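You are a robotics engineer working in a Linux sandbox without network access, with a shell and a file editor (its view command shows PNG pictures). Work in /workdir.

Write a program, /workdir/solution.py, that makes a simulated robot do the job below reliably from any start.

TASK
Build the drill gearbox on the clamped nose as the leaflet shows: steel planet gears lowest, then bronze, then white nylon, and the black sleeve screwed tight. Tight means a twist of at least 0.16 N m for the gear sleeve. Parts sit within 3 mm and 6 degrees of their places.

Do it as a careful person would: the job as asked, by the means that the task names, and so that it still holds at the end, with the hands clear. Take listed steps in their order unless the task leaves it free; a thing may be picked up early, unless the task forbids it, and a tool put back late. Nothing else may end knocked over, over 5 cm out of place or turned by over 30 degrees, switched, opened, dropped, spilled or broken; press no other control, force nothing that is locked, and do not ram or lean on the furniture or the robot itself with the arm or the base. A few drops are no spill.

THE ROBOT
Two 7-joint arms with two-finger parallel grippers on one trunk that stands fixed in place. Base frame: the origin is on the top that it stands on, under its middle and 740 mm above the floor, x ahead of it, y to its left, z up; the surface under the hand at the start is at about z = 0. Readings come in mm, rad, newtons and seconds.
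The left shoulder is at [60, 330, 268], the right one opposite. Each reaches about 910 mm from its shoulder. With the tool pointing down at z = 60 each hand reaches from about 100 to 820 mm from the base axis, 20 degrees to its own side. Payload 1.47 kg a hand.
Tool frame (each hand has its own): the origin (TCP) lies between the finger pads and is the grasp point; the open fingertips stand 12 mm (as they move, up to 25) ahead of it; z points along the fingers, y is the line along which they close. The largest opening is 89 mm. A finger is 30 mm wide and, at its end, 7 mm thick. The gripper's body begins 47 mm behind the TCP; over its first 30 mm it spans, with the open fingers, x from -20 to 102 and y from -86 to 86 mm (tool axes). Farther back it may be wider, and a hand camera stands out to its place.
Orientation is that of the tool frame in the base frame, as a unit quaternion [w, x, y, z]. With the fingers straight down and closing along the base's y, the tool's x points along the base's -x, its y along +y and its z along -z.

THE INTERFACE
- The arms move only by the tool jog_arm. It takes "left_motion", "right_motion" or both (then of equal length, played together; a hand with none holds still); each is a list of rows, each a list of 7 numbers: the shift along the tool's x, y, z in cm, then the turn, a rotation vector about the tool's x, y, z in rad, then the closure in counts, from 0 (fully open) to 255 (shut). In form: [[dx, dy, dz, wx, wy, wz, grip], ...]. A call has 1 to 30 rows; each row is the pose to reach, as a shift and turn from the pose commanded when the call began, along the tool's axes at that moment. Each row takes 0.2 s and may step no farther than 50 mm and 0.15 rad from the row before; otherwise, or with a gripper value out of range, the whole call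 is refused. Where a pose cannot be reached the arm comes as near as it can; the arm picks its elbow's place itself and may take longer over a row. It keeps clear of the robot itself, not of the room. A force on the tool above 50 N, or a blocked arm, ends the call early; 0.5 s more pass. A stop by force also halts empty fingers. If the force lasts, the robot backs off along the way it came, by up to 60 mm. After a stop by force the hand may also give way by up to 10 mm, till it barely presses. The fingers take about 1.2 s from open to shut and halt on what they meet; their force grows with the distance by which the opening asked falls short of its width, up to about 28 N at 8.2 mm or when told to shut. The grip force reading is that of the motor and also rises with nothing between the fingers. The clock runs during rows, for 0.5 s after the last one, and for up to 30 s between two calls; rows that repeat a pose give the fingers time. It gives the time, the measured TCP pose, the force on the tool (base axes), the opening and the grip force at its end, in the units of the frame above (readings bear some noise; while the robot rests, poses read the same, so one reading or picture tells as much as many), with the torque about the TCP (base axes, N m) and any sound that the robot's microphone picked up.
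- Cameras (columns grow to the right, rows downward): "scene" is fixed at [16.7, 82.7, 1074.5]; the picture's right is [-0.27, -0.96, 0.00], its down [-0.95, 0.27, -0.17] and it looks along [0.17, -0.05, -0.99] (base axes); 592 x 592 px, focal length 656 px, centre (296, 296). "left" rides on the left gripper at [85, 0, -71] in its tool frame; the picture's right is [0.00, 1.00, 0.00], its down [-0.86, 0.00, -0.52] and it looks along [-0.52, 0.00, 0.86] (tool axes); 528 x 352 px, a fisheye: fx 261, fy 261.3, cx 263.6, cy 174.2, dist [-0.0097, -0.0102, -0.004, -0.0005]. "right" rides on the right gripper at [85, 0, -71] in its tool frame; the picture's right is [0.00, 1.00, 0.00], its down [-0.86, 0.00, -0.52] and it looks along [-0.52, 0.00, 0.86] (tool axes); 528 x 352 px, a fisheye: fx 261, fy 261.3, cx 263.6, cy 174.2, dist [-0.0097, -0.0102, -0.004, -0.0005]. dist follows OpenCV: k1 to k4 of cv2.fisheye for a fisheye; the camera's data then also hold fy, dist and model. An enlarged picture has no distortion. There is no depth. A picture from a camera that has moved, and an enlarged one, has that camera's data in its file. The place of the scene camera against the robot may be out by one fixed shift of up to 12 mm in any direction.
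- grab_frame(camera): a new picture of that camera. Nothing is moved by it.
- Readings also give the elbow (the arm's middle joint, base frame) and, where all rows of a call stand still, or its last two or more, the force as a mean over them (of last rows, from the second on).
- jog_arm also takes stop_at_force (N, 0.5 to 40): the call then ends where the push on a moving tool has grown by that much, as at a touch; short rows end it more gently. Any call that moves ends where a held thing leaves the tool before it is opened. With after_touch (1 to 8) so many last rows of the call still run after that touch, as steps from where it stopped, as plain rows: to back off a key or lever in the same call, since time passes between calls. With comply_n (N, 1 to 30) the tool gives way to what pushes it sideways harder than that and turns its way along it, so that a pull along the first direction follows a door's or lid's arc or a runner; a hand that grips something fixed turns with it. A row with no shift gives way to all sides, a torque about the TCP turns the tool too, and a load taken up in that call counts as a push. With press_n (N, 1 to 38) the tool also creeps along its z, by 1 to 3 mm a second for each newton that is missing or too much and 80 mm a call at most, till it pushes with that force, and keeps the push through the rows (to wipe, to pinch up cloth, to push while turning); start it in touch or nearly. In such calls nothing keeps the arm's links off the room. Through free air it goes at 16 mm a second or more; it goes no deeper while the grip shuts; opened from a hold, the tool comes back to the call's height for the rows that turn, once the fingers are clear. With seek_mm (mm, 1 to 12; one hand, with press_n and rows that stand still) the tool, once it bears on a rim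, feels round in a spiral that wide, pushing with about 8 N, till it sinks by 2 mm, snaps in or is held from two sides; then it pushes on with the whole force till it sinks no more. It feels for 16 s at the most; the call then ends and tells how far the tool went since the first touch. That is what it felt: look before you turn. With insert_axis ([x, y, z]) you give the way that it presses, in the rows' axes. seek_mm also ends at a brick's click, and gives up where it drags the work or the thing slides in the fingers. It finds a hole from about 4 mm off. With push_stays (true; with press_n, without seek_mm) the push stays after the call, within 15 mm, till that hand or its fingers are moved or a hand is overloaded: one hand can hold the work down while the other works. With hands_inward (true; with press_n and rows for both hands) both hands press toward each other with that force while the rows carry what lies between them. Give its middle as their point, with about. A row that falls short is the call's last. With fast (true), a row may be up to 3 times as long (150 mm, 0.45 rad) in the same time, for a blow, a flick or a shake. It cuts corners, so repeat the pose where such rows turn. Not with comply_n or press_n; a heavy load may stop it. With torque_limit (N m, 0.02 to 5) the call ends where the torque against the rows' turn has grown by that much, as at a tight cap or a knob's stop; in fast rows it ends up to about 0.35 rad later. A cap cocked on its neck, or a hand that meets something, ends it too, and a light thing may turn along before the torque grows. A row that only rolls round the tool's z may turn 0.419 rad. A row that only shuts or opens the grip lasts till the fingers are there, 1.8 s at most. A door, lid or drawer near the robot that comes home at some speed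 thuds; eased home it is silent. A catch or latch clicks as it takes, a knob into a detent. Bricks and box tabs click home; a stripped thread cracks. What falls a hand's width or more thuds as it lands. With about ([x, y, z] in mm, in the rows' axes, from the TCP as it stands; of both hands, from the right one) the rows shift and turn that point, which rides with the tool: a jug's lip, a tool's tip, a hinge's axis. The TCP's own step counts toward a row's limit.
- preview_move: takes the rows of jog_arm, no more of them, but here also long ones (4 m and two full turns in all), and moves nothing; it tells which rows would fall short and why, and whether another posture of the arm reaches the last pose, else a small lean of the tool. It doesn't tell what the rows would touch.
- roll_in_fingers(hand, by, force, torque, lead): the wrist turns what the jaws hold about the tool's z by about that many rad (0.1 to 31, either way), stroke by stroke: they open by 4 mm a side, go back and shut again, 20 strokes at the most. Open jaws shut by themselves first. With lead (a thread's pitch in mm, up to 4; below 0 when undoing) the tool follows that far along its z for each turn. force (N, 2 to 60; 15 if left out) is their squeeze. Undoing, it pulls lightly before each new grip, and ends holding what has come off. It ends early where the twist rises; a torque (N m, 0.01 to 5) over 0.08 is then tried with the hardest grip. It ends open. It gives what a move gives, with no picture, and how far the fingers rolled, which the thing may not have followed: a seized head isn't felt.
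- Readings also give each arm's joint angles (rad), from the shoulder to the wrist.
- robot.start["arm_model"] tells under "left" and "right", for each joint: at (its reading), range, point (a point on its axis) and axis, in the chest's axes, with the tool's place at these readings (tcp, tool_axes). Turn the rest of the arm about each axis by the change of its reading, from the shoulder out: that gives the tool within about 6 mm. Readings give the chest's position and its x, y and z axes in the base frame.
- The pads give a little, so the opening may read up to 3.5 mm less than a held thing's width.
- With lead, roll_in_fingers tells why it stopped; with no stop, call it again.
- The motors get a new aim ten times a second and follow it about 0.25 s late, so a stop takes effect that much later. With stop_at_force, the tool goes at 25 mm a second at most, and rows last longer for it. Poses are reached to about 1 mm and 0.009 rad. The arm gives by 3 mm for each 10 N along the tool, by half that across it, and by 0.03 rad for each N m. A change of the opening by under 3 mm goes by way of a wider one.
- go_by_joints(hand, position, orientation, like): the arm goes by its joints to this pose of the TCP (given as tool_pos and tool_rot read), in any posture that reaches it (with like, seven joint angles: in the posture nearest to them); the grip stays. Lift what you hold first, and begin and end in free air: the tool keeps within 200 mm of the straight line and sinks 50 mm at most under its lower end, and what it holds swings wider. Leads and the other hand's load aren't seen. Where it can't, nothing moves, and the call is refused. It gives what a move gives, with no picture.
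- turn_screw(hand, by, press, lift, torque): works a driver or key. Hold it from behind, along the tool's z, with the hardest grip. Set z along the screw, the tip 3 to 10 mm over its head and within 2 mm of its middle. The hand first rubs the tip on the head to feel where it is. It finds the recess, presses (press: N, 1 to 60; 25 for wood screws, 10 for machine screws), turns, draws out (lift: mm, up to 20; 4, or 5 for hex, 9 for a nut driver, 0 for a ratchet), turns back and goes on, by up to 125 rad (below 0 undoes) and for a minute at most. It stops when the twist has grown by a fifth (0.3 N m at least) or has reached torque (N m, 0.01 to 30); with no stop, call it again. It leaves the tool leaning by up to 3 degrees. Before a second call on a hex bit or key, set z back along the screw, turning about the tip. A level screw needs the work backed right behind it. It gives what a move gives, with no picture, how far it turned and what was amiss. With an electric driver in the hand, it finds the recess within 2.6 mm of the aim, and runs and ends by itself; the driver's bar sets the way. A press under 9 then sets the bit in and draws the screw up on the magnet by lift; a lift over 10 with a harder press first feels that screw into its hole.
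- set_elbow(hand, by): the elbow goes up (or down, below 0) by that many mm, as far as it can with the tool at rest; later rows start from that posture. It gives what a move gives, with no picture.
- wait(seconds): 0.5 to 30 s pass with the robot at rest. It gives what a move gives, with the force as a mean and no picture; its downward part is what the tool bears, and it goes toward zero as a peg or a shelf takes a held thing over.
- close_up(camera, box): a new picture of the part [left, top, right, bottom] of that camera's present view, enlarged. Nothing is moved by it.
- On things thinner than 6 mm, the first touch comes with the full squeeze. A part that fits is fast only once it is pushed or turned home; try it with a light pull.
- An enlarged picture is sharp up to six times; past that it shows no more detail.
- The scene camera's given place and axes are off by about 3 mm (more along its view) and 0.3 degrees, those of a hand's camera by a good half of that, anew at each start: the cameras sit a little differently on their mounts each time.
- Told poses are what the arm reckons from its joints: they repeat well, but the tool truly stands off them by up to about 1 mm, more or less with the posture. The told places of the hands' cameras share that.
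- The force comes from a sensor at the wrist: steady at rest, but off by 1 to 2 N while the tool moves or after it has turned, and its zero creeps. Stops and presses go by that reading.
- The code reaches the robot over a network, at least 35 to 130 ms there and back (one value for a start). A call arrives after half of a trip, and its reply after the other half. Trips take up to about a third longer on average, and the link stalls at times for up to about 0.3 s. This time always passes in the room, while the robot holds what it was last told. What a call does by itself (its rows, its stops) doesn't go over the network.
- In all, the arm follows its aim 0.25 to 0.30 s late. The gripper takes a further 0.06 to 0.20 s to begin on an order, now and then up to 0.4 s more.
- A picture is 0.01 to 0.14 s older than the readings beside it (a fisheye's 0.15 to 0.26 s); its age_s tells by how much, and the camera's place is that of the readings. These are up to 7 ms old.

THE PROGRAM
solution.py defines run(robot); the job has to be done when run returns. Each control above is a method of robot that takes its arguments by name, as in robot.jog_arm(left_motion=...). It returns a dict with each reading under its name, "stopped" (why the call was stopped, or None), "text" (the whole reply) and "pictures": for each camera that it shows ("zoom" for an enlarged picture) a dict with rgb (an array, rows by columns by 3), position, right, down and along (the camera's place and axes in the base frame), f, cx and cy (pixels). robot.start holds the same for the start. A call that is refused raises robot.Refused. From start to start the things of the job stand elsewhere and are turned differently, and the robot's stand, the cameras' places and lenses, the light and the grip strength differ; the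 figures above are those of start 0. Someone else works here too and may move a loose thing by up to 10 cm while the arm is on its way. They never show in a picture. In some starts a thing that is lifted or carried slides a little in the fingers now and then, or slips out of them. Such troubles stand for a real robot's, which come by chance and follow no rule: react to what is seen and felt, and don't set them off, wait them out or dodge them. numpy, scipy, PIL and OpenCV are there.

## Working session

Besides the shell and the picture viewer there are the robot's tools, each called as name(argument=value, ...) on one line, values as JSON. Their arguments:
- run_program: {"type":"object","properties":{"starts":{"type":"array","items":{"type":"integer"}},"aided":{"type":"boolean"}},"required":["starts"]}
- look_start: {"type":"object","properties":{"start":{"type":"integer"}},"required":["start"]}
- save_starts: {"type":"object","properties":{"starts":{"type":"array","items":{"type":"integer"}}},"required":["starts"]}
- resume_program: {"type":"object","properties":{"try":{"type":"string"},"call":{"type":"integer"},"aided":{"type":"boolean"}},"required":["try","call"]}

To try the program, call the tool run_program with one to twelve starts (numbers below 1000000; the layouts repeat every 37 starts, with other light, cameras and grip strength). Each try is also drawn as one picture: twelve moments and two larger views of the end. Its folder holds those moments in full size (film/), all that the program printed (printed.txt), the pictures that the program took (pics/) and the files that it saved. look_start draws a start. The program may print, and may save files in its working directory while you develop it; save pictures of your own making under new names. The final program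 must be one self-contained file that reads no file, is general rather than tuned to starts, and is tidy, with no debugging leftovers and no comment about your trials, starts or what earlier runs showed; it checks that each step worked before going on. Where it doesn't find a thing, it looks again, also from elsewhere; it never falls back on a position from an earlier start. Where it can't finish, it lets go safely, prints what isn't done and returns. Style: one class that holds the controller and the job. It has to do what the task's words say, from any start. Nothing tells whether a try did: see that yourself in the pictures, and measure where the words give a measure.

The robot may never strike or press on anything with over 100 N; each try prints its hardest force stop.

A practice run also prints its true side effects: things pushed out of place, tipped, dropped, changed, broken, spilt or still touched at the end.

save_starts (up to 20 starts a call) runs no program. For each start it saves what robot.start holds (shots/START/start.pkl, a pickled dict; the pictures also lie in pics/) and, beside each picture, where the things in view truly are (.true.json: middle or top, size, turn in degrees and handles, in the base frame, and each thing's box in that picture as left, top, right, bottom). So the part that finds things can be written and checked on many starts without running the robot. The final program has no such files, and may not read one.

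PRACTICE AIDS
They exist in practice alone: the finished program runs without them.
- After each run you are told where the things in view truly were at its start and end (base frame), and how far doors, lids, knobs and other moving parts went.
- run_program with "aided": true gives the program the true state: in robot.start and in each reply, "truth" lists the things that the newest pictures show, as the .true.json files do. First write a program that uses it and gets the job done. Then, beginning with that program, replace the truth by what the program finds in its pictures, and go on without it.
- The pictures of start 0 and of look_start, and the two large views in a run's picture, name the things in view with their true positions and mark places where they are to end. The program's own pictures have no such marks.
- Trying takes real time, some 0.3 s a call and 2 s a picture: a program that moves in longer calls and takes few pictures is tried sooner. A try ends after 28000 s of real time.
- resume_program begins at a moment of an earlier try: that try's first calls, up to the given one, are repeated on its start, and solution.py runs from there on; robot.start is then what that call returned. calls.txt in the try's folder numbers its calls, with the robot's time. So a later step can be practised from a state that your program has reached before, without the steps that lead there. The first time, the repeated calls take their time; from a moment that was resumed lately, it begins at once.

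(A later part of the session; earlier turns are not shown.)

```bash
cd /workdir; for s in 88 101 103 104 105 106; do echo $s; grep "WALL" runs/069_start$s/log.txt; grep "^took" runs/069_start$s/log.txt | tail -1; done; grep -v "^  #" runs/069_start88/log.txt | awk '/STEP/{n++} n>=9' | cut -c1-170 | head -90
```

```text
88
WALL 15:17:03
took 692 total 1219 clock 954 {'preview_move': 152, 'jog_arm': 322, 'close_up': 82}
101
WALL 15:16:43
took 1393 total 2900 clock 2671 {'preview_move': 352, 'jog_arm': 1211, 'go_by_joints': 2, 'close_up': 250, 'set_elbow': 1}
103
WALL 15:16:44
took 63 total 1045 clock 961 {'preview_move': 96, 'jog_arm': 437, 'close_up': 97, 'roll_in_fingers': 56}
104
WALL 15:17:02
took 3399 total 4363 clock 4380 {'preview_move': 704, 'jog_arm': 1505, 'close_up': 442}
105
WALL 15:16:45
took 84 total 1102 clock 993 {'preview_move': 87, 'jog_arm': 486, 'close_up': 99, 'roll_in_fingers': 79}
106
WALL 15:16:40
took 99 total 1019 clock 887 {'preview_move': 90, 'jog_arm': 455, 'close_up': 80, 'roll_in_fingers': 81}
STEP ('gear', 'bronze') 
plan gear [79.0 -254.0 0.0|tilt 0.4 yaw 8] 1.3s None
plan gear [79.0 -254.0 0.0|tilt 0.4 yaw 8] 0.8s None
plan gear [79.0 -254.0 0.0|tilt 0.4 yaw 8] 0.8s None
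nip [79.0 -254.0 0.0|tilt 0.4 yaw 8] 20.4s None
plan motor [102.4 -197.0 0.0|tilt 0.2 yaw -1] 0.6s ('left', 'cost 0.58', '[105.5 -196.2 62.9|tilt 14.8 yaw 15]', 47.0)
refit motor [102.4 -197.0 0.0|tilt 0.2 yaw -1] -> [101.2 -198.7 0.0|tilt 0.1 yaw 2] 0.78
plan motor [101.2 -198.7 0.0|tilt 0.1 yaw 2] 0.7s ('left', 'cost 0.52', '[104.4 -197.9 62.9|tilt 14.9 yaw 15]', 47.0)
plan gear [79.0 -254.0 0.0|tilt 0.4 yaw 8] 0.6s None
plan gear [79.0 -254.0 0.0|tilt 0.4 yaw 8] 0.8s None
plan gear [79.0 -254.0 0.0|tilt 0.4 yaw 8] 0.9s None
nip [79.0 -254.0 0.0|tilt 0.4 yaw 8] 19.6s None
FOUND gear [78.5 -254.7 0.0|tilt 0.2 yaw 8] 0.90 0.85 302
MISSING [] total 625 mount [ 1.85  0.74 -2.35] [ 0.46 -1.09 -0.41] offset [-0.59 -0.53  0.  ]
SETBACK the gear can't be reached 
plan gear [78.5 -254.7 0.0|tilt 0.2 yaw 8] 0.9s None
plan gear [78.5 -254.7 0.0|tilt 0.2 yaw 8] 0.9s None
plan gear [78.5 -254.7 0.0|tilt 0.2 yaw 8] 1.2s None
nip [78.5 -254.7 0.0|tilt 0.2 yaw 8] 11.6s None
FOUND gear [78.0 -254.4 0.0|tilt 0.1 yaw 8] 0.85 0.85 310
MISSING [] total 658 mount [ 1.85  0.74 -2.35] [ 0.46 -1.09 -0.41] offset [-0.59 -0.53  0.  ]
SETBACK the gear can't be reached 
plan gear [78.0 -254.4 0.0|tilt 0.1 yaw 8] 1.0s None
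plan gear [78.0 -254.4 0.0|tilt 0.1 yaw 8] 1.0s None
plan gear [78.0 -254.4 0.0|tilt 0.1 yaw 8] 0.5s None
nip [78.0 -254.4 0.0|tilt 0.1 yaw 8] 10.9s ('left', 'cost 3.85', '[81.7 -240.6 28.7|tilt 17.2 yaw 75]', 23.0)
refit gear [78.0 -254.4 0.0|tilt 0.1 yaw 8] -> [78.7 -256.1 0.0|tilt 0.1 yaw 8] 0.92
nip [78.7 -256.1 0.0|tilt 0.1 yaw 8] 9.4s ('left', 'cost 4.06', '[82.6 -241.5 28.7|tilt 17.2 yaw 75]', 23.0)
refit gear [78.7 -256.1 0.0|tilt 0.1 yaw 8] -> [78.7 -255.8 0.0|tilt 0.1 yaw 8] 0.92
plan gear [78.7 -255.8 0.0|tilt 0.1 yaw 8] 0.7s None
plan gear [78.7 -255.8 0.0|tilt 0.1 yaw 8] 0.6s None
plan gear [78.7 -255.8 0.0|tilt 0.1 yaw 8] 0.7s None
nip [78.7 -255.8 0.0|tilt 0.1 yaw 8] 14.0s None
plan gear [78.7 -255.8 0.0|tilt 0.1 yaw 8] 0.5s None
plan gear [78.7 -255.8 0.0|tilt 0.1 yaw 8] 0.7s None
plan gear [78.7 -255.8 0.0|tilt 0.1 yaw 8] 0.4s None
nip [78.7 -255.8 0.0|tilt 0.1 yaw 8] 13.5s ('left', 'cost 3.90', '[82.6 -241.2 28.7|tilt 17.2 yaw 75]', 23.0)
refit gear [78.7 -255.8 0.0|tilt 0.1 yaw 8] -> [78.7 -255.7 0.0|tilt 0.2 yaw 8] 0.94
nip [78.7 -255.7 0.0|tilt 0.2 yaw 8] 14.0s ('left', 'cost 3.85', '[82.6 -241.1 28.7|tilt 17.2 yaw 75]', 23.0)
refit gear [78.7 -255.7 0.0|tilt 0.2 yaw 8] -> [78.4 -255.9 0.0|tilt 0.1 yaw 8] 0.92
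plan gear [78.4 -255.9 0.0|tilt 0.1 yaw 8] 1.7s None
plan gear [78.4 -255.9 0.0|tilt 0.1 yaw 8] 0.8s None
plan gear [78.4 -255.9 0.0|tilt 0.1 yaw 8] 0.9s None
nip [78.4 -255.9 0.0|tilt 0.1 yaw 8] 11.2s None
plan gear [78.4 -255.9 0.0|tilt 0.1 yaw 8] 0.4s None
plan gear [78.4 -255.9 0.0|tilt 0.1 yaw 8] 0.4s None
plan gear [78.4 -255.9 0.0|tilt 0.1 yaw 8] 0.4s None
nip [78.4 -255.9 0.0|tilt 0.1 yaw 8] 8.5s ('left', 'cost 4.00', '[82.3 -241.3 28.7|tilt 17.2 yaw 75]', 23.0)
refit gear [78.4 -255.9 0.0|tilt 0.1 yaw 8] -> [78.5 -255.9 0.1|tilt 0.1 yaw 8] 0.92
nip [78.5 -255.9 0.1|tilt 0.1 yaw 8] 8.5s ('left', 'cost 4.01', '[82.4 -241.3 28.7|tilt 17.2 yaw 75]', 23.0)
refit gear [78.5 -255.9 0.1|tilt 0.1 yaw 8] -> [78.4 -255.4 0.0|tilt 0.2 yaw 8] 0.93
plan gear [78.4 -255.4 0.0|tilt 0.2 yaw 8] 0.5s None
plan gear [78.4 -255.4 0.0|tilt 0.2 yaw 8] 0.6s None
plan gear [78.4 -255.4 0.0|tilt 0.2 yaw 8] 0.7s None
nip [78.4 -255.4 0.0|tilt 0.2 yaw 8] 11.6s None
plan gear [78.4 -255.4 0.0|tilt 0.2 yaw 8] 0.7s None
plan gear [78.4 -255.4 0.0|tilt 0.2 yaw 8] 0.8s None
plan gear [78.4 -255.4 0.0|tilt 0.2 yaw 8] 0.5s None
nip [78.4 -255.4 0.0|tilt 0.2 yaw 8] 10.5s ('left', 'cost 3.83', '[82.3 -240.8 28.7|tilt 17.2 yaw 75]', 23.0)
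refit gear [78.4 -255.4 0.0|tilt 0.2 yaw 8] -> [78.4 -255.7 0.0|tilt 0.1 yaw 8] 0.92
nip [78.4 -255.7 0.0|tilt 0.1 yaw 8] 15.1s ('left', 'cost 3.92', '[82.3 -241.1 28.7|tilt 17.2 yaw 75]', 23.0)
refit gear [78.4 -255.7 0.0|tilt 0.1 yaw 8] -> [78.6 -255.7 0.0|tilt 0.2 yaw 8] 0.92
plan gear [78.6 -255.7 0.0|tilt 0.2 yaw 8] 0.5s None
plan gear [78.6 -255.7 0.0|tilt 0.2 yaw 8] 0.8s None
plan gear [78.6 -255.7 0.0|tilt 0.2 yaw 8] 1.0s None
nip [78.6 -255.7 0.0|tilt 0.2 yaw 8] 9.3s None
plan gear [78.6 -255.7 0.0|tilt 0.2 yaw 8] 0.8s None
plan gear [78.6 -255.7 0.0|tilt 0.2 yaw 8] 0.7s None
plan gear [78.6 -255.7 0.0|tilt 0.2 yaw 8] 0.9s None
nip [78.6 -255.7 0.0|tilt 0.2 yaw 8] 15.9s ('left', 'cost 3.88', '[82.5 -241.1 28.7|tilt 17.2 yaw 75]', 23.0)
refit gear [78.6 -255.7 0.0|tilt 0.2 yaw 8] -> [78.6 -256.1 0.1|tilt 0.1 yaw 8] 0.94
nip [78.6 -256.1 0.1|tilt 0.1 yaw 8] 11.8s ('left', 'cost 4.06', '[82.5 -241.4 28.7|tilt 17.2 yaw 75]', 23.0)
refit gear [78.6 -256.1 0.1|tilt 0.1 yaw 8] -> [78.4 -256.0 0.1|tilt 0.1 yaw 8] 0.93
plan gear [78.4 -256.0 0.1|tilt 0.1 yaw 8] 0.8s None
plan gear [78.4 -256.0 0.1|tilt 0.1 yaw 8] 0.7s None
plan gear [78.4 -256.0 0.1|tilt 0.1 yaw 8] 0.5s None
nip [78.4 -256.0 0.1|tilt 0.1 yaw 8] 10.0s None
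plan gear [78.4 -256.0 0.1|tilt 0.1 yaw 8] 0.4s None
plan gear [78.4 -256.0 0.1|tilt 0.1 yaw 8] 0.4s None
plan gear [78.4 -256.0 0.1|tilt 0.1 yaw 8] 0.4s None
nip [78.4 -256.0 0.1|tilt 0.1 yaw 8] 10.4s ('left', 'cost 4.06', '[82.3 -241.4 28.7|tilt 17.2 yaw 75]', 23.0)
refit gear [78.4 -256.0 0.1|tilt 0.1 yaw 8] -> [78.4 -255.4 0.0|tilt 0.2 yaw 8] 0.92
nip [78.4 -255.4 0.0|tilt 0.2 yaw 8] 13.6s ('left', 'cost 3.83', '[82.3 -240.8 28.7|tilt 17.2 yaw 75]', 23.0)
refit gear [112.5 -235.1 0.0|tilt 0.2 yaw 8] -> [112.8 -234.5 0.1|tilt 0.0 yaw 14] 0.04
plan gear [78.4 -255.4 0.0|tilt 0.2 yaw 8] 0.5s None
plan gear [78.4 -255.4 0.0|tilt 0.2 yaw 8] 0.5s None
plan gear [78.4 -255.4 0.0|tilt 0.2 yaw 8] 0.5s None
nip [78.4 -255.4 0.0|tilt 0.2 yaw 8] 8.4s None
plan gear [78.4 -255.4 0.0|tilt 0.2 yaw 8] 0.5s None
plan gear [78.4 -255.4 0.0|tilt 0.2 yaw 8] 0.5s None
```

```bash
cd /workdir && awk '/STEP/{n++} n>=9' runs/069_start88/log.txt | grep -v "prev \|^plan gear.*None" | cut -c1-175 | awk '/nip.*left/{k++} k>=2' | sed -n '1,12p;48,100p'
```

```text
nip [78.7 -256.1 0.0|tilt 0.1 yaw 8] 9.4s ('left', 'cost 4.06', '[82.6 -241.5 28.7|tilt 17.2 yaw 75]', 23.0)
  #322 jog_ l n2 4.2s [83.4 -237.9 37.8|tilt 17.2 yaw 75] F [0.2, -0.2, -0.2] Tz -0.03 w 22.8 0.0 q3 0.24 q6 0.27 
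  #323 jog_ l n4 1.0s [82.7 -240.5 30.9|tilt 17.3 yaw 75] F [-0.1, 0.0, -0.1] Tz 0.01 w 22.8 0.1 q3 0.20 q6 0.26 ["left hand out of reach, approached as far as the arm can: ro
  #324 jog_ l n6 1.2s [85.0 -231.4 61.5|tilt 17.3 yaw 75] F [-0.3, 0.0, -0.2] Tz 0.01 w 22.8 0.0 q3 0.21 q6 0.31 
refit gear [78.7 -256.1 0.0|tilt 0.1 yaw 8] -> [78.7 -255.8 0.0|tilt 0.1 yaw 8] 0.92
nip [78.7 -255.8 0.0|tilt 0.1 yaw 8] 14.0s None
nip [78.7 -255.8 0.0|tilt 0.1 yaw 8] 13.5s ('left', 'cost 3.90', '[82.6 -241.2 28.7|tilt 17.2 yaw 75]', 23.0)
  #327 jog_ l n4 0.8s [85.1 -231.6 61.4|tilt 17.0 yaw 75] F [-0.1, 0.1, 0.1] Tz 0.01 w 22.8 0.1 q3 0.20 q6 0.32 
  #330 jog_ l n4 0.6s [85.0 -231.6 61.4|tilt 17.0 yaw 75] F [-0.1, 0.3, 0.1] Tz 0.01 w 22.8 0.1 q3 0.20 q6 0.32 
refit gear [78.7 -255.8 0.0|tilt 0.1 yaw 8] -> [78.7 -255.7 0.0|tilt 0.2 yaw 8] 0.94
nip [78.7 -255.7 0.0|tilt 0.2 yaw 8] 14.0s ('left', 'cost 3.85', '[82.6 -241.1 28.7|tilt 17.2 yaw 75]', 23.0)
  #332 jog_ l n2 3.8s [83.3 -238.3 38.1|tilt 17.0 yaw 75] F [-0.1, 0.1, 0.2] Tz 0.01 w 22.8 0.1 q3 0.19 q6 0.27 
  #367 jog_ l n4 0.6s [85.0 -230.9 61.1|tilt 17.2 yaw 75] F [0.1, 0.0, 0.1] Tz -0.01 w 22.8 0.1 q3 0.19 q6 0.31 
  #370 jog_ l n4 0.8s [85.2 -231.8 61.1|tilt 17.3 yaw 75] F [-0.2, 0.1, 0.0] Tz 0.01 w 22.8 0.1 q3 0.19 q6 0.31 
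refit gear [78.4 -256.0 0.1|tilt 0.1 yaw 8] -> [78.4 -255.4 0.0|tilt 0.2 yaw 8] 0.92
nip [78.4 -255.4 0.0|tilt 0.2 yaw 8] 13.6s ('left', 'cost 3.83', '[82.3 -240.8 28.7|tilt 17.2 yaw 75]', 23.0)
  #372 jog_ l n2 5.2s [83.1 -237.8 38.4|tilt 17.3 yaw 75] F [0.0, -0.2, 0.1] Tz 0.0 w 22.8 0.1 q3 0.17 q6 0.26 
  #373 jog_ l n4 0.8s [82.6 -240.9 30.0|tilt 17.3 yaw 75] F [-0.2, 0.1, -0.1] Tz 0.0 w 22.8 0.1 q3 0.17 q6 0.25 ["left hand out of reach, approached as far as the arm can: row
  #374 jog_ l n1 1.1s [82.7 -240.9 30.0|tilt 17.3 yaw 75] F [0.0, -0.1, 0.0] Tz -0.01 w 12.8 0.0 q3 0.17 q6 0.25 
  #375 jog_ l n9 3.0s [116.8 -220.6 30.6|tilt 17.3 yaw 75] F [0.0, 0.0, -0.1] Tz -0.01 w 12.8 0.2 q3 0.24 q6 0.23 
  #376 jog_ l n1 0.6s [116.8 -220.6 30.5|tilt 17.3 yaw 75] F [0.1, -0.1, 0.1] Tz -0.01 w 22.8 0.0 q3 0.24 q6 0.23 
  #377 jog_ l n6 0.8s [119.2 -210.1 60.4|tilt 17.3 yaw 75] F [0.0, 0.0, -0.3] Tz 0.0 w 22.8 0.0 q3 0.28 q6 0.30 
refit gear [112.5 -235.1 0.0|tilt 0.2 yaw 8] -> [112.8 -234.5 0.1|tilt 0.0 yaw 14] 0.04
nip [78.4 -255.4 0.0|tilt 0.2 yaw 8] 8.4s None
nip [78.4 -255.4 0.0|tilt 0.2 yaw 8] 8.8s ('left', 'cost 3.84', '[82.3 -240.8 28.7|tilt 17.2 yaw 75]', 23.0)
  #380 jog_ l n5 0.7s [85.2 -230.9 61.7|tilt 17.2 yaw 75] F [0.1, -0.1, -0.2] Tz -0.01 w 22.8 0.1 q3 0.23 q6 0.32 
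  #383 jog_ l n4 0.6s [85.2 -230.9 61.7|tilt 17.2 yaw 75] F [0.3, 0.0, -0.1] Tz -0.02 w 22.8 0.2 q3 0.23 q6 0.32 
refit gear [78.4 -255.4 0.0|tilt 0.2 yaw 8] -> [84.1 -255.7 0.0|tilt 0.1 yaw 26] 0.94
nip [84.1 -255.7 0.0|tilt 0.1 yaw 26] 9.5s ('left', 'cost 3.49', '[87.9 -241.5 28.5|tilt 16.0 yaw 75]', 23.0)
  #385 jog_ l n2 4.0s [88.6 -239.1 37.7|tilt 16.0 yaw 75] F [0.1, 0.1, -0.1] Tz -0.01 w 22.8 0.0 q3 0.20 q6 0.30 
  #386 jog_ l n4 0.8s [88.6 -239.9 33.7|tilt 16.0 yaw 75] F [-0.3, 0.2, 0.1] Tz 0.01 w 22.8 0.1 q3 0.20 q6 0.30 ["left hand out of reach, approached as far as the arm can: row
  #387 jog_ l n6 0.9s [89.9 -231.7 61.8|tilt 16.1 yaw 75] F [-0.2, -0.2, 0.2] Tz 0.01 w 22.8 0.1 q3 0.21 q6 0.35 
refit gear [84.1 -255.7 0.0|tilt 0.1 yaw 26] -> [84.0 -255.8 0.0|tilt 0.1 yaw 26] 0.93
nip [84.0 -255.8 0.0|tilt 0.1 yaw 26] 8.8s None
nip [84.0 -255.8 0.0|tilt 0.1 yaw 26] 12.2s ('left', 'cost 3.54', '[87.8 -241.6 28.5|tilt 16.0 yaw 75]', 23.0)
  #390 jog_ l n4 0.6s [89.9 -233.4 61.5|tilt 16.1 yaw 75] F [-0.1, 0.1, 0.1] Tz 0.01 w 22.8 0.0 q3 0.21 q6 0.35 
  #393 jog_ l n4 0.6s [90.6 -232.7 61.8|tilt 16.1 yaw 75] F [-0.3, -0.1, -0.2] Tz 0.01 w 22.8 0.1 q3 0.22 q6 0.35 
refit gear [84.0 -255.8 0.0|tilt 0.1 yaw 26] -> [83.9 -255.7 0.0|tilt 0.1 yaw 26] 0.94
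nip [83.9 -255.7 0.0|tilt 0.1 yaw 26] 13.6s ('left', 'cost 3.49', '[87.7 -241.5 28.5|tilt 16.0 yaw 75]', 23.0)
  #395 jog_ l n2 4.7s [88.0 -238.7 38.4|tilt 15.9 yaw 75] F [0.1, -0.2, 0.2] Tz -0.01 w 22.8 0.1 q3 0.19 q6 0.31 
  #396 jog_ l n4 0.6s [88.5 -240.2 34.1|tilt 15.9 yaw 75] F [-0.1, 0.0, -0.1] Tz 0.01 w 22.8 0.1 q3 0.19 q6 0.30 ["left hand out of reach, approached as far as the arm can: ro
  #397 jog_ l n6 0.8s [89.7 -232.1 61.2|tilt 15.9 yaw 75] F [0.0, 0.0, -0.1] Tz 0.0 w 22.8 0.1 q3 0.20 q6 0.35 
refit gear [83.9 -255.7 0.0|tilt 0.1 yaw 26] -> [84.0 -255.8 0.0|tilt 0.1 yaw 26] 0.94
nip [84.0 -255.8 0.0|tilt 0.1 yaw 26] 8.3s None
nip [84.0 -255.8 0.0|tilt 0.1 yaw 26] 10.1s ('left', 'cost 3.51', '[87.7 -242.1 28.7|tilt 17.2 yaw 75]', 23.0)
  #400 jog_ l n4 0.8s [90.6 -232.7 61.6|tilt 17.3 yaw 75] F [0.0, 0.1, -0.1] Tz 0.0 w 22.8 0.1 q3 0.22 q6 0.31 
  #403 jog_ l n4 0.6s [89.7 -231.9 61.6|tilt 17.3 yaw 75] F [0.0, 0.3, 0.0] Tz 0.01 w 22.8 0.0 q3 0.22 q6 0.31 
refit gear [84.0 -255.8 0.0|tilt 0.1 yaw 26] -> [84.1 -255.8 0.0|tilt 0.1 yaw 26] 0.94
nip [84.1 -255.8 0.0|tilt 0.1 yaw 26] 9.6s ('left', 'cost 3.51', '[87.8 -242.2 28.7|tilt 17.2 yaw 75]', 23.0)
  #405 jog_ l n2 4.2s [88.2 -239.6 38.7|tilt 17.3 yaw 75] F [0.1, 0.2, -0.1] Tz 0.0 w 22.8 0.1 q3 0.20 q6 0.27 
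  #406 jog_ l n4 0.7s [87.8 -242.5 29.2|tilt 17.3 yaw 75] F [0.2, 0.1, 0.1] Tz -0.01 w 22.8 0.0 q3 0.19 q6 0.26 
  #407 jog_ l n1 0.7s [87.7 -242.5 29.2|tilt 17.3 yaw 75] F [-0.1, -0.2, 0.2] Tz -0.01 w 13.2 1.3 q3 0.19 q6 0.26 
  #408 jog_ l n8 3.0s [111.9 -221.7 29.5|tilt 17.3 yaw 75] F [-0.1, -0.1, -0.1] Tz 0.01 w 13.2 1.5 q3 0.23 q6 0.23 
  #409 jog_ l n1 0.5s [111.8 -221.7 29.5|tilt 17.3 yaw 75] F [0.2, -0.1, -0.1] Tz -0.01 w 23.2 0.1 q3 0.23 q6 0.23 
  #410 jog_ l n6 0.8s [114.3 -211.0 62.7|tilt 17.3 yaw 75] F [0.0, -0.2, -0.2] Tz 0.0 w 23.2 0.1 q3 0.25 q6 0.30 
refit gear [108.3 -235.0 0.0|tilt 0.1 yaw 26] -> [107.9 -235.0 0.0|tilt 0.1 yaw 29] 0.93
took 692 total 1219 clock 954 {'preview_move': 152, 'jog_arm': 322, 'close_up': 82}
  #413 jog_ l n30 2.9s [419.6 482.4 328.5|tilt 0.2 yaw 23] F [0.0, 0.1, 0.2] Tz 0.01 w 23.2 0.0 q3 -0.62 q6 1.41 
```

```bash
cd /workdir && grep -v "^  #" runs/069_start101/log.txt | grep -v "^sight\|^held\|^took\|^DUMP\|^FOUND gear\|^marks" | cut -c1-140 | awk '/STEP/{n++} n<=3 || n>=15' | head -120
```

```text
WALL 15:16:43
STEP () 
FOUND block [282.5 -67.0 0.0|tilt 0.0 yaw 20] 0.49
FOUND sleeve [289.8 112.9 0.1|tilt 0.3 yaw 1] 0.93 0.85 83
FOUND motor [113.8 -75.8 0.0|tilt 0.2 yaw -2] 0.89 0.85 72
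FOUND washer [283.1 -67.2 26.7|tilt 0.8 yaw -3] 1.00 0.85 60
FOUND spindle [273.4 -144.8 12.0|tilt 0.2 yaw 53] 0.84 0.77 60
FOUND ring [107.2 14.2 0.1|tilt 0.3 yaw 3] 0.80 0.77 78
FOUND carrier [413.5 -143.2 2.9|tilt 31.2 yaw 37] 0.82 0.77 69
FOUND carrier [309.3 105.5 22.3|tilt 144.3 yaw -77] 0.79 0.77 83
MISSING ['gear'] total 219 mount [ 1.51  0.87 -3.13] [ 0.51  1.53 -1.77] offset [-0.43 -0.34  0.  ]
MISSING [] total 303 mount [ 1.51  0.87 -3.13] [ 0.51  1.53 -1.77] offset [-0.43 -0.34  0.  ]
STEP ('spindle', None) 
plan spindle [273.4 -144.8 12.0|tilt 0.2 yaw 53] 0.5s ('left', 'cost 0.11', '[273.2 -144.9 72.3|tilt 0.2 yaw -90]', 47.0)
refit spindle [273.4 -144.8 12.0|tilt 0.2 yaw 53] -> [272.1 -144.6 12.1|tilt 0.1 yaw 53] 0.81
plan spindle [272.1 -144.6 12.1|tilt 0.1 yaw 53] 0.5s ('left', 'cost 0.14', '[272.2 -144.6 72.4|tilt 0.1 yaw -90]', 47.0)
insert spindle release 6.214285714285714 height 6.32 [-0.1 -0.1 59.6|tilt 179.1 yaw -143]
VERIFY spindle [219.9 81.0 22.6|tilt 0.2 yaw 78] seat [219.8 80.7 22.6|tilt 0.0 yaw 0] off 0.30 0.88
STEP ('gear', 'steel') [[0.26, 0.66], [-0.5, -0.59], [-0.41, 0.38], [0.32, 1.03], [0.29, 0.86], [-0.48, 0.45], [-0.57, -2.14], [-0.4, 0.59],
plan gear [39.9 169.1 0.0|tilt 0.4 yaw 14] 2.8s ('right', 'cost 1.10', '[34.1 159.3 28.7|tilt 0.4 yaw 60]', 23.0)
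SETBACK there is no free way for the hand 
plan gear [272.5 253.3 0.0|tilt 0.3 yaw 15] 0.3s ('right', 'cost 0.36', '[272.4 253.3 28.6|tilt 0.3 yaw 60]', 23.0)
refit gear [272.5 253.3 0.0|tilt 0.3 yaw 15] -> [272.2 253.1 0.0|tilt 0.1 yaw 14] 0.98
plan gear [272.2 253.1 0.0|tilt 0.1 yaw 14] 0.3s ('right', 'cost 0.12', '[272.2 253.2 28.6|tilt 0.1 yaw 60]', 23.0)
insert gear release 2.5 height 6.50 [0.1 -0.7 28.5|tilt 179.7 yaw 46]
insert gear release 2.5 height 7.03 [0.0 -0.8 28.2|tilt 178.1 yaw 46]
insert gear release 2.5 height 2.45 [0.6 -0.7 28.1|tilt 178.1 yaw 46]
VERIFY gear [206.5 76.9 67.0|tilt 0.3 yaw 11] seat [206.8 77.0 67.0|tilt 0.0 yaw 0] off 0.28 0.96
STEP ('washer', None) 
plan washer [283.1 -67.2 26.7|tilt 0.8 yaw -3] 0.2s ('left', 'cost 0.05', '[282.8 -67.1 53.0|tilt 0.8 yaw 15]', 53.0)
refit washer [283.1 -67.2 26.7|tilt 0.8 yaw -3] -> [282.9 -68.4 26.5|tilt 0.2 yaw -3] 0.87
plan washer [282.9 -68.4 26.5|tilt 0.2 yaw -3] 0.2s ('left', 'cost 0.02', '[283.0 -68.4 52.8|tilt 0.2 yaw 15]', 53.0)
insert washer release 2.0 height 5.20 [-0.2 0.3 20.9|tilt 179.6 yaw 17]
VERIFY washer [220.2 77.7 103.2|tilt 0.2 yaw -2] seat [219.5 79.5 103.2|tilt 0.0 yaw 0] off 1.89 0.67
NOT SEATED? [220.8 77.9 104.0|tilt 3.9 yaw -3] 0.92
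VERIFY washer [220.7 78.1 103.2|tilt 0.1 yaw 27] seat [219.5 79.5 103.2|tilt 0.0 yaw 0] off 1.85 0.60
NOT SEATED? [219.8 78.7 100.6|tilt 4.7 yaw -6] 0.62
plan washer [219.8 78.7 100.6|tilt 4.7 yaw -6] 3.8s None
plan washer [219.8 78.7 100.6|tilt 4.7 yaw -6] 3.7s None
plan washer [219.8 78.7 100.6|tilt 4.7 yaw -6] 3.7s None
plan sleeve [290.1 112.1 0.2|tilt 0.4 yaw -1] 0.2s ('left', 'cost 0.17', '[290.4 112.4 71.8|tilt 0.4 yaw -15]', 66.5)
refit sleeve [290.1 112.1 0.2|tilt 0.4 yaw -1] -> [289.7 112.3 0.3|tilt 0.3 yaw 5] 0.78
plan sleeve [289.7 112.3 0.3|tilt 0.3 yaw 5] 0.2s ('left', 'cost 0.13', '[290.1 112.2 71.9|tilt 0.3 yaw -15]', 66.5)
plan washer [219.8 78.7 100.6|tilt 4.7 yaw -6] 3.7s None
plan washer [219.8 78.7 100.6|tilt 4.7 yaw -6] 3.6s None
plan washer [219.8 78.7 100.6|tilt 4.7 yaw -6] 3.6s None
MISSING ['washer'] total 1612 mount [ 1.51  0.87 -3.13] [ 0.51  1.53 -1.77] offset [-0.43 -0.34  0.  ]
SETBACK the washer can't be reached 
MISSING ['washer'] total 1669 mount [ 1.51  0.87 -3.13] [ 0.51  1.53 -1.77] offset [-0.43 -0.34  0.  ]
FOUND washer [343.5 80.8 10.4|tilt 28.2 yaw -102] 0.96 0.85 592
plan washer [343.5 80.8 10.4|tilt 28.2 yaw -102] 0.8s None
plan washer [343.5 80.8 10.4|tilt 28.2 yaw -102] 0.7s None
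plan washer [343.5 80.8 10.4|tilt 28.2 yaw -102] 0.8s None
plan sleeve [351.6 96.0 0.3|tilt 0.2 yaw 15] 0.2s ('left', 'cost 0.30', '[351.7 96.2 71.9|tilt 0.2 yaw -105]', 66.5)
refit sleeve [351.6 96.0 0.3|tilt 0.2 yaw 15] -> [352.0 96.4 0.3|tilt 0.4 yaw 14] 0.89
plan sleeve [352.0 96.4 0.3|tilt 0.4 yaw 14] 0.2s ('left', 'cost 0.27', '[351.7 95.9 71.9|tilt 0.4 yaw -105]', 66.5)
plan washer [343.5 80.8 10.4|tilt 28.2 yaw -102] 0.1s ('left', 'cost 0.46', '[346.9 92.7 33.5|tilt 28.2 yaw 74]', 53.0)
refit washer [343.5 80.8 10.4|tilt 28.2 yaw -102] -> [342.1 77.0 10.2|tilt 28.3 yaw -100] 0.10
SETBACK the washer isn't where it was 
MISSING ['washer'] total 1751 mount [ 1.51  0.87 -3.13] [ 0.51  1.53 -1.77] offset [-0.43 -0.34  0.  ]
CONFIRM washer [264.2 73.6 20.6|tilt 69.6 yaw 11] 0.60 635
CONFIRM washer [266.0 98.4 25.4|tilt 36.2 yaw -1] 0.53 635
MISSING ['washer'] total 1844 mount [ 1.51  0.87 -3.13] [ 0.51  1.53 -1.77] offset [-0.43 -0.34  0.  ]
SETBACK no washer is to be found 
MISSING ['washer'] total 1890 mount [ 1.51  0.87 -3.13] [ 0.51  1.53 -1.77] offset [-0.43 -0.34  0.  ]
CONFIRM washer [223.5 32.8 23.6|tilt 66.1 yaw -85] 0.64 702
MISSING ['washer'] total 1957 mount [ 1.51  0.87 -3.13] [ 0.51  1.53 -1.77] offset [-0.43 -0.34  0.  ]
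CONFIRM washer [219.7 131.8 24.7|tilt 33.8 yaw 87] 0.63 761
SETBACK no washer is to be found 
MISSING ['washer'] total 1995 mount [ 1.51  0.87 -3.13] [ 0.51  1.53 -1.77] offset [-0.43 -0.34  0.  ]
CONFIRM washer [452.7 148.2 20.0|tilt 65.6 yaw 172] 0.67 788
MISSING ['washer'] total 2074 mount [ 1.51  0.87 -3.13] [ 0.51  1.53 -1.77] offset [-0.43 -0.34  0.  ]
CONFIRM washer [128.4 -78.0 8.2|tilt 21.8 yaw 45] 0.78 827
SETBACK no washer is to be found 
MISSING ['washer'] total 2132 mount [ 1.51  0.87 -3.13] [ 0.51  1.53 -1.77] offset [-0.43 -0.34  0.  ]
MISSING ['washer'] total 2204 mount [ 1.51  0.87 -3.13] [ 0.51  1.53 -1.77] offset [-0.43 -0.34  0.  ]
FOUND washer [295.0 186.4 10.3|tilt 28.2 yaw -66] 0.92 0.85 918
plan washer [295.0 186.4 10.3|tilt 28.2 yaw -66] 0.5s None
plan washer [295.0 186.4 10.3|tilt 28.2 yaw -66] 0.5s None
plan washer [295.0 186.4 10.3|tilt 28.2 yaw -66] 0.5s None
plan sleeve [292.5 203.6 0.5|tilt 0.2 yaw 30] 0.2s ('left', 'cost 0.17', '[292.7 203.6 72.1|tilt 0.2 yaw -90]', 66.5)
refit sleeve [292.5 203.6 0.5|tilt 0.2 yaw 30] -> [292.7 204.3 0.5|tilt 0.5 yaw 32] 0.85
plan sleeve [292.7 204.3 0.5|tilt 0.5 yaw 32] 0.2s ('left', 'cost 0.16', '[292.6 203.6 72.0|tilt 0.5 yaw -105]', 66.5)
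plan washer [295.0 186.4 10.3|tilt 28.2 yaw -66] 0.2s ('left', 'cost 0.61', '[295.1 185.9 36.5|tilt 1.8 yaw -74]', 53.0)
GONE washer [295.0 186.4 10.3|tilt 28.2 yaw -66] 939
SETBACK the washer isn't where it was 
MISSING ['washer'] total 2264 mount [ 1.51  0.87 -3.13] [ 0.51  1.53 -1.77] offset [-0.43 -0.34  0.  ]
MISSING ['washer'] total 2324 mount [ 1.51  0.87 -3.13] [ 0.51  1.53 -1.77] offset [-0.43 -0.34  0.  ]
CONFIRM washer [442.3 33.5 18.1|tilt 55.5 yaw 177] 0.58 999
SETBACK no washer is to be found 
MISSING ['washer'] total 2377 mount [ 1.51  0.87 -3.13] [ 0.51  1.53 -1.77] offset [-0.43 -0.34  0.  ]
CONFIRM washer [263.5 66.7 21.5|tilt 77.7 yaw 0] 0.68 1028
CONFIRM washer [263.1 87.0 21.6|tilt 78.9 yaw -8] 0.63 1028
CONFIRM washer [224.6 33.4 23.5|tilt 65.7 yaw -84] 0.58 1023
MISSING ['washer'] total 2456 mount [ 1.51  0.87 -3.13] [ 0.51  1.53 -1.77] offset [-0.43 -0.34  0.  ]
FOUND washer [351.6 114.2 10.1|tilt 27.3 yaw 87] 0.96 0.85 1086
plan washer [351.6 114.2 10.1|tilt 27.3 yaw 87] 0.7s None
plan washer [351.6 114.2 10.1|tilt 27.3 yaw 87] 0.7s None
plan washer [351.6 114.2 10.1|tilt 27.3 yaw 87] 0.7s None
plan sleeve [352.1 95.9 0.8|tilt 0.1 yaw 15] 0.2s ('left', 'cost 0.30', '[352.1 96.1 72.3|tilt 0.1 yaw 45]', 66.5)
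refit sleeve [352.1 95.9 0.8|tilt 0.1 yaw 15] -> [351.5 96.3 0.4|tilt 0.4 yaw 14] 0.88
plan sleeve [351.5 96.3 0.4|tilt 0.4 yaw 14] 0.2s ('left', 'cost 0.29', '[352.0 96.5 72.0|tilt 0.4 yaw 30]', 66.5)
plan washer [351.6 114.2 10.1|tilt 27.3 yaw 87] 0.1s ('left', 'cost 0.56', '[351.4 102.1 33.5|tilt 27.3 yaw -91]', 53.0)
GONE washer [351.6 114.2 10.1|tilt 27.3 yaw 87] 1107
SETBACK the washer isn't where it was 
MISSING ['washer'] total 2524 mount [ 1.51  0.87 -3.13] [ 0.51  1.53 -1.77] offset [-0.43 -0.34  0.  ]
MISSING ['washer'] total 2585 mount [ 1.51  0.87 -3.13] [ 0.51  1.53 -1.77] offset [-0.43 -0.34  0.  ]
CONFIRM washer [133.0 -72.5 12.2|tilt 33.9 yaw 41] 0.77 1170
SETBACK no washer is to be found 
MISSING ['washer'] total 2634 mount [ 1.51  0.87 -3.13] [ 0.51  1.53 -1.77] offset [-0.43 -0.34  0.  ]
FOUND washer [283.1 219.4 10.0|tilt 27.2 yaw 120] 0.93 0.85 1211
plan washer [283.1 219.4 10.0|tilt 27.2 yaw 120] 0.6s None
plan washer [283.1 219.4 10.0|tilt 27.2 yaw 120] 0.6s None
plan washer [283.1 219.4 10.0|tilt 27.2 yaw 120] 0.6s None
plan sleeve [292.6 204.3 0.2|tilt 0.2 yaw 15] 0.2s ('left', 'cost 0.30', '[292.4 204.1 71.8|tilt 0.2 yaw 30]', 66.5)
refit sleeve [292.6 204.3 0.2|tilt 0.2 yaw 15] -> [292.3 203.7 0.4|tilt 0.3 yaw 18] 0.88
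plan sleeve [292.3 203.7 0.4|tilt 0.3 yaw 18] 0.2s ('left', 'cost 0.17', '[292.6 203.9 72.0|tilt 0.3 yaw 15]', 66.5)
plan washer [283.1 219.4 10.0|tilt 27.2 yaw 120] 0.1s ('left', 'cost 0.54', '[285.9 214.4 35.7|tilt 12.2 yaw -61]', 53.0)
GONE washer [283.1 219.4 10.0|tilt 27.2 yaw 120] 1235
SETBACK the washer isn't where it was 
```

```bash
cd /workdir && grep -v "^  #" runs/069_start104/log.txt | grep -v "^sight\|^held\|^took\|^DUMP\|^marks" | cut -c1-140 | awk '/STEP/{n++} n<=0 || n>=6' | head -110
```

```text
WALL 15:17:02
STEP ('carrier', None) 
plan carrier [221.0 -496.4 0.0|tilt 0.5 yaw 109] 0.9s ('right', 'cost 0.75', '[223.9 -501.0 30.9|tilt 15.3 yaw -60]', 47.0)
refit carrier [221.0 -496.4 0.0|tilt 0.5 yaw 109] -> [221.6 -496.1 0.0|tilt 0.1 yaw 109] 0.77
plan carrier [221.6 -496.1 0.0|tilt 0.1 yaw 109] 0.7s ('right', 'cost 0.54', '[223.0 -501.2 30.9|tilt 14.9 yaw -75]', 47.0)
VERIFY carrier [228.1 -218.2 66.9|tilt 1.5 yaw 78] seat [220.7 -220.1 67.0|tilt 0.0 yaw 0] off 7.43 0.29
NOT SEATED? [224.5 -217.8 63.3|tilt 7.4 yaw 31] 0.36
VERIFY carrier [219.5 -226.0 67.0|tilt 1.7 yaw 74] seat [220.7 -220.1 67.0|tilt 0.0 yaw 0] off 5.82 0.36
NOT SEATED? [218.4 -225.1 65.5|tilt 6.1 yaw 76] 0.45
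plan carrier [218.4 -225.1 65.5|tilt 6.1 yaw 76] 35.0s ('left', 'cost 1.18', '[211.6 -230.6 98.0|tilt 6.1 yaw 28]', 47.0)
refit carrier [218.4 -225.1 65.5|tilt 6.1 yaw 76] -> [223.9 -218.0 62.3|tilt 4.8 yaw 75] 0.38
SETBACK the carrier isn't where it was 
CONFIRM carrier [384.8 -236.1 1.7|tilt 16.3 yaw 70] 0.52 263
MISSING ['carrier'] total 707 mount [ 4.75  1.96 -6.03] [ 0.86 -1.23 -1.14] offset [-0.63  0.73  0.  ]
CONFIRM carrier [393.3 -414.3 21.5|tilt 104.0 yaw -23] 0.73 257
CONFIRM carrier [286.7 -313.0 21.5|tilt 104.0 yaw 8] 0.62 254
CONFIRM carrier [234.2 -186.3 32.0|tilt 123.4 yaw -29] 0.55 266
CONFIRM carrier [258.7 -313.1 21.5|tilt 103.6 yaw 7] 0.54 254
CONFIRM carrier [249.2 -209.8 21.9|tilt 106.9 yaw -71] 0.51 266
FOUND carrier [272.4 -213.6 13.4|tilt 64.3 yaw -0] 0.67 0.65 287
plan carrier [272.4 -213.6 13.4|tilt 64.3 yaw -0] 9.2s ('left', 'cost 2.40', '[266.7 -213.6 39.0|tilt 4.3 yaw 0]', 47.0)
refit carrier [272.4 -213.6 13.4|tilt 64.3 yaw -0] -> [272.5 -220.0 12.2|tilt 61.5 yaw 61] 0.57
plan carrier [272.5 -220.0 12.2|tilt 61.5 yaw 61] 3.4s None
plan carrier [91.3 -202.4 0.0|tilt 0.1 yaw 3] 0.9s ('left', 'cost 0.45', '[96.5 -201.0 30.9|tilt 15.1 yaw 15]', 47.0)
refit carrier [91.3 -202.4 0.0|tilt 0.1 yaw 3] -> [91.5 -202.4 0.0|tilt 0.1 yaw 3] 0.83
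plan carrier [91.5 -202.4 0.0|tilt 0.1 yaw 3] 1.0s ('left', 'cost 0.46', '[96.1 -199.9 30.9|tilt 15.0 yaw 30]', 47.0)
insert carrier release 1.0 height 1.11 [2.2 -0.5 31.0|tilt 166.0 yaw 28]
VERIFY carrier [219.0 -220.3 67.1|tilt 0.7 yaw 104] seat [219.5 -220.3 67.0|tilt 0.0 yaw 0] off 0.44 0.87
STEP ('gear', 'bronze') 
plan gear [159.6 -215.7 0.0|tilt 0.3 yaw 4] 2.5s ('left', 'cost 0.49', '[165.6 -215.8 28.6|tilt 0.3 yaw -180]', 23.0)
refit gear [159.6 -215.7 0.0|tilt 0.3 yaw 4] -> [160.4 -216.3 0.0|tilt 0.0 yaw 4] 0.96
plan gear [160.4 -216.3 0.0|tilt 0.0 yaw 4] 0.7s ('left', 'cost 0.42', '[166.3 -216.3 28.6|tilt 0.0 yaw -180]', 23.0)
insert gear release 2.5 height 1.94 [5.5 0.4 28.2|tilt 179.5 yaw 176]
VERIFY gear [232.9 -223.3 79.9|tilt 0.1 yaw 5] seat [232.5 -223.3 79.9|tilt 0.0 yaw 0] off 0.38 0.95
STEP ('gear', 'bronze') 
plan gear [308.2 -265.6 0.0|tilt 0.2 yaw 13] 3.3s ('left', 'cost 0.36', '[314.0 -264.2 28.6|tilt 0.2 yaw -165]', 23.0)
refit gear [308.2 -265.6 0.0|tilt 0.2 yaw 13] -> [309.2 -265.7 0.0|tilt 0.1 yaw 13] 0.96
plan gear [309.2 -265.7 0.0|tilt 0.1 yaw 13] 2.0s ('left', 'cost 0.32', '[314.3 -262.7 28.6|tilt 0.1 yaw -150]', 23.0)
insert gear release 2.5 height 3.07 [4.8 0.2 28.9|tilt 179.9 yaw -163]
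VERIFY gear [216.6 -207.0 79.9|tilt 0.3 yaw 14] seat [216.6 -207.5 79.9|tilt 0.0 yaw 0] off 0.43 0.95
STEP ('gear', 'bronze') 
plan gear [2.8 -108.0 0.0|tilt 0.1 yaw 13] 6.6s ('left', 'cost 0.86', '[13.9 -111.1 28.6|tilt 0.1 yaw 165]', 23.0)
refit gear [2.8 -108.0 0.0|tilt 0.1 yaw 13] -> [7.2 -114.7 0.0|tilt 0.0 yaw 12] 0.10
SETBACK the gear isn't where it was 
MISSING ['gear'] total 1024 mount [ 4.75  1.96 -6.03] [ 0.86 -1.23 -1.14] offset [-0.63  0.73  0.  ]
MISSING ['gear'] total 1123 mount [ 4.75  1.96 -6.03] [ 0.86 -1.23 -1.14] offset [-0.63  0.73  0.  ]
CONFIRM gear [304.7 -355.3 17.9|tilt 57.2 yaw -21] 0.83 439
CONFIRM gear [381.6 -392.9 22.1|tilt 45.6 yaw -45] 0.72 427
CONFIRM gear [303.0 -424.5 19.2|tilt 42.4 yaw -12] 0.56 430
SETBACK no gear is to be found 
MISSING ['gear'] total 1204 mount [ 4.75  1.96 -6.03] [ 0.86 -1.23 -1.14] offset [-0.63  0.73  0.  ]
MISSING ['gear'] total 1284 mount [ 4.75  1.96 -6.03] [ 0.86 -1.23 -1.14] offset [-0.63  0.73  0.  ]
FOUND gear [278.8 -358.8 17.6|tilt 52.1 yaw -101] 0.90 0.85 514
plan gear [278.8 -358.8 17.6|tilt 52.1 yaw -101] 1.0s None
plan gear [278.8 -358.8 17.6|tilt 52.1 yaw -101] 1.0s None
plan gear [278.8 -358.8 17.6|tilt 52.1 yaw -101] 1.0s None
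MISSING ['gear'] total 1359 mount [ 4.75  1.96 -6.03] [ 0.86 -1.23 -1.14] offset [-0.63  0.73  0.  ]
SETBACK the gear can't be reached 
MISSING ['gear'] total 1406 mount [ 4.75  1.96 -6.03] [ 0.86 -1.23 -1.14] offset [-0.63  0.73  0.  ]
CONFIRM gear [161.3 -435.9 16.7|tilt 61.4 yaw -177] 0.50 560
CONFIRM gear [211.5 -339.9 18.8|tilt 83.4 yaw -96] 0.72 622
MISSING ['gear'] total 1515 mount [ 4.75  1.96 -6.03] [ 0.86 -1.23 -1.14] offset [-0.63  0.73  0.  ]
CONFIRM gear [357.2 -159.9 6.3|tilt 62.2 yaw -21] 0.53 628
CONFIRM gear [331.7 -537.7 6.2|tilt 60.1 yaw 5] 0.51 619
SETBACK no gear is to be found 
MISSING ['gear'] total 1595 mount [ 4.75  1.96 -6.03] [ 0.86 -1.23 -1.14] offset [-0.63  0.73  0.  ]
CONFIRM gear [253.9 -204.5 17.5|tilt 45.3 yaw 32] 0.71 664
CONFIRM gear [319.5 -501.4 5.3|tilt 48.1 yaw 65] 0.57 655
CONFIRM gear [299.6 -532.1 2.3|tilt 19.3 yaw -11] 0.52 655
MISSING ['gear'] total 1718 mount [ 4.75  1.96 -6.03] [ 0.86 -1.23 -1.14] offset [-0.63  0.73  0.  ]
SETBACK no gear is to be found 
MISSING ['gear'] total 1793 mount [ 4.75  1.96 -6.03] [ 0.86 -1.23 -1.14] offset [-0.63  0.73  0.  ]
CONFIRM gear [243.8 -177.0 5.3|tilt 47.6 yaw 13] 0.59 757
CONFIRM gear [299.0 -525.7 0.9|tilt 8.0 yaw 49] 0.50 745
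MISSING ['gear'] total 1906 mount [ 4.75  1.96 -6.03] [ 0.86 -1.23 -1.14] offset [-0.63  0.73  0.  ]
SETBACK no gear is to be found 
MISSING ['gear'] total 1976 mount [ 4.75  1.96 -6.03] [ 0.86 -1.23 -1.14] offset [-0.63  0.73  0.  ]
CONFIRM gear [216.0 -271.9 9.8|tilt 62.7 yaw -67] 0.61 842
CONFIRM gear [202.6 -440.6 17.2|tilt 47.7 yaw -86] 0.56 836
CONFIRM gear [356.2 -160.5 6.2|tilt 59.5 yaw -33] 0.51 848
CONFIRM gear [307.9 -524.6 5.1|tilt 45.8 yaw -8] 0.50 836
MISSING ['gear'] total 2108 mount [ 4.75  1.96 -6.03] [ 0.86 -1.23 -1.14] offset [-0.63  0.73  0.  ]
CONFIRM gear [296.7 -530.5 1.6|tilt 12.8 yaw 26] 0.55 899
SETBACK no gear is to be found 
MISSING ['gear'] total 2203 mount [ 4.75  1.96 -6.03] [ 0.86 -1.23 -1.14] offset [-0.63  0.73  0.  ]
CONFIRM gear [306.3 -528.7 1.5|tilt 11.9 yaw -92] 0.54 934
MISSING ['gear'] total 2316 mount [ 4.75  1.96 -6.03] [ 0.86 -1.23 -1.14] offset [-0.63  0.73  0.  ]
CONFIRM gear [358.9 -158.8 6.1|tilt 58.0 yaw -39] 0.54 999
SETBACK no gear is to be found 
MISSING ['gear'] total 2392 mount [ 4.75  1.96 -6.03] [ 0.86 -1.23 -1.14] offset [-0.63  0.73  0.  ]
CONFIRM gear [264.0 -533.5 4.7|tilt 41.6 yaw 94] 0.63 1024
CONFIRM gear [299.9 -538.0 5.9|tilt 56.8 yaw -60] 0.52 1027
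MISSING ['gear'] total 2489 mount [ 4.75  1.96 -6.03] [ 0.86 -1.23 -1.14] offset [-0.63  0.73  0.  ]
SETBACK no gear is to be found 
CONFIRM gear [292.6 -525.3 6.7|tilt 88.7 yaw -3] 0.54 1109
MISSING ['gear'] total 2555 mount [ 4.75  1.96 -6.03] [ 0.86 -1.23 -1.14] offset [-0.63  0.73  0.  ]
CONFIRM gear [358.6 -142.6 5.8|tilt 54.8 yaw -20] 0.78 1118
CONFIRM gear [319.2 -505.3 6.0|tilt 57.3 yaw 66] 0.69 1106
CONFIRM gear [376.9 -243.7 6.2|tilt 59.9 yaw 9] 0.68 1115
CONFIRM gear [295.7 -529.0 1.6|tilt 12.6 yaw 12] 0.51 1109
MISSING ['gear'] total 2660 mount [ 4.75  1.96 -6.03] [ 0.86 -1.23 -1.14] offset [-0.63  0.73  0.  ]
SETBACK no gear is to be found 
CONFIRM gear [211.9 -345.3 18.7|tilt 88.5 yaw -81] 0.63 1212
CONFIRM gear [232.8 -270.8 10.2|tilt 84.1 yaw -175] 0.57 1212
MISSING ['gear'] total 2722 mount [ 4.75  1.96 -6.03] [ 0.86 -1.23 -1.14] offset [-0.63  0.73  0.  ]
MISSING ['gear'] total 2798 mount [ 4.75  1.96 -6.03] [ 0.86 -1.23 -1.14] offset [-0.63  0.73  0.  ]
CONFIRM gear [398.7 -358.6 6.4|tilt 63.0 yaw 20] 0.53 1257
CONFIRM gear [206.4 -400.0 16.8|tilt 42.2 yaw 71] 0.53 1263
CONFIRM gear [300.7 -530.3 1.8|tilt 14.5 yaw 30] 0.52 1260
SETBACK no gear is to be found 
```

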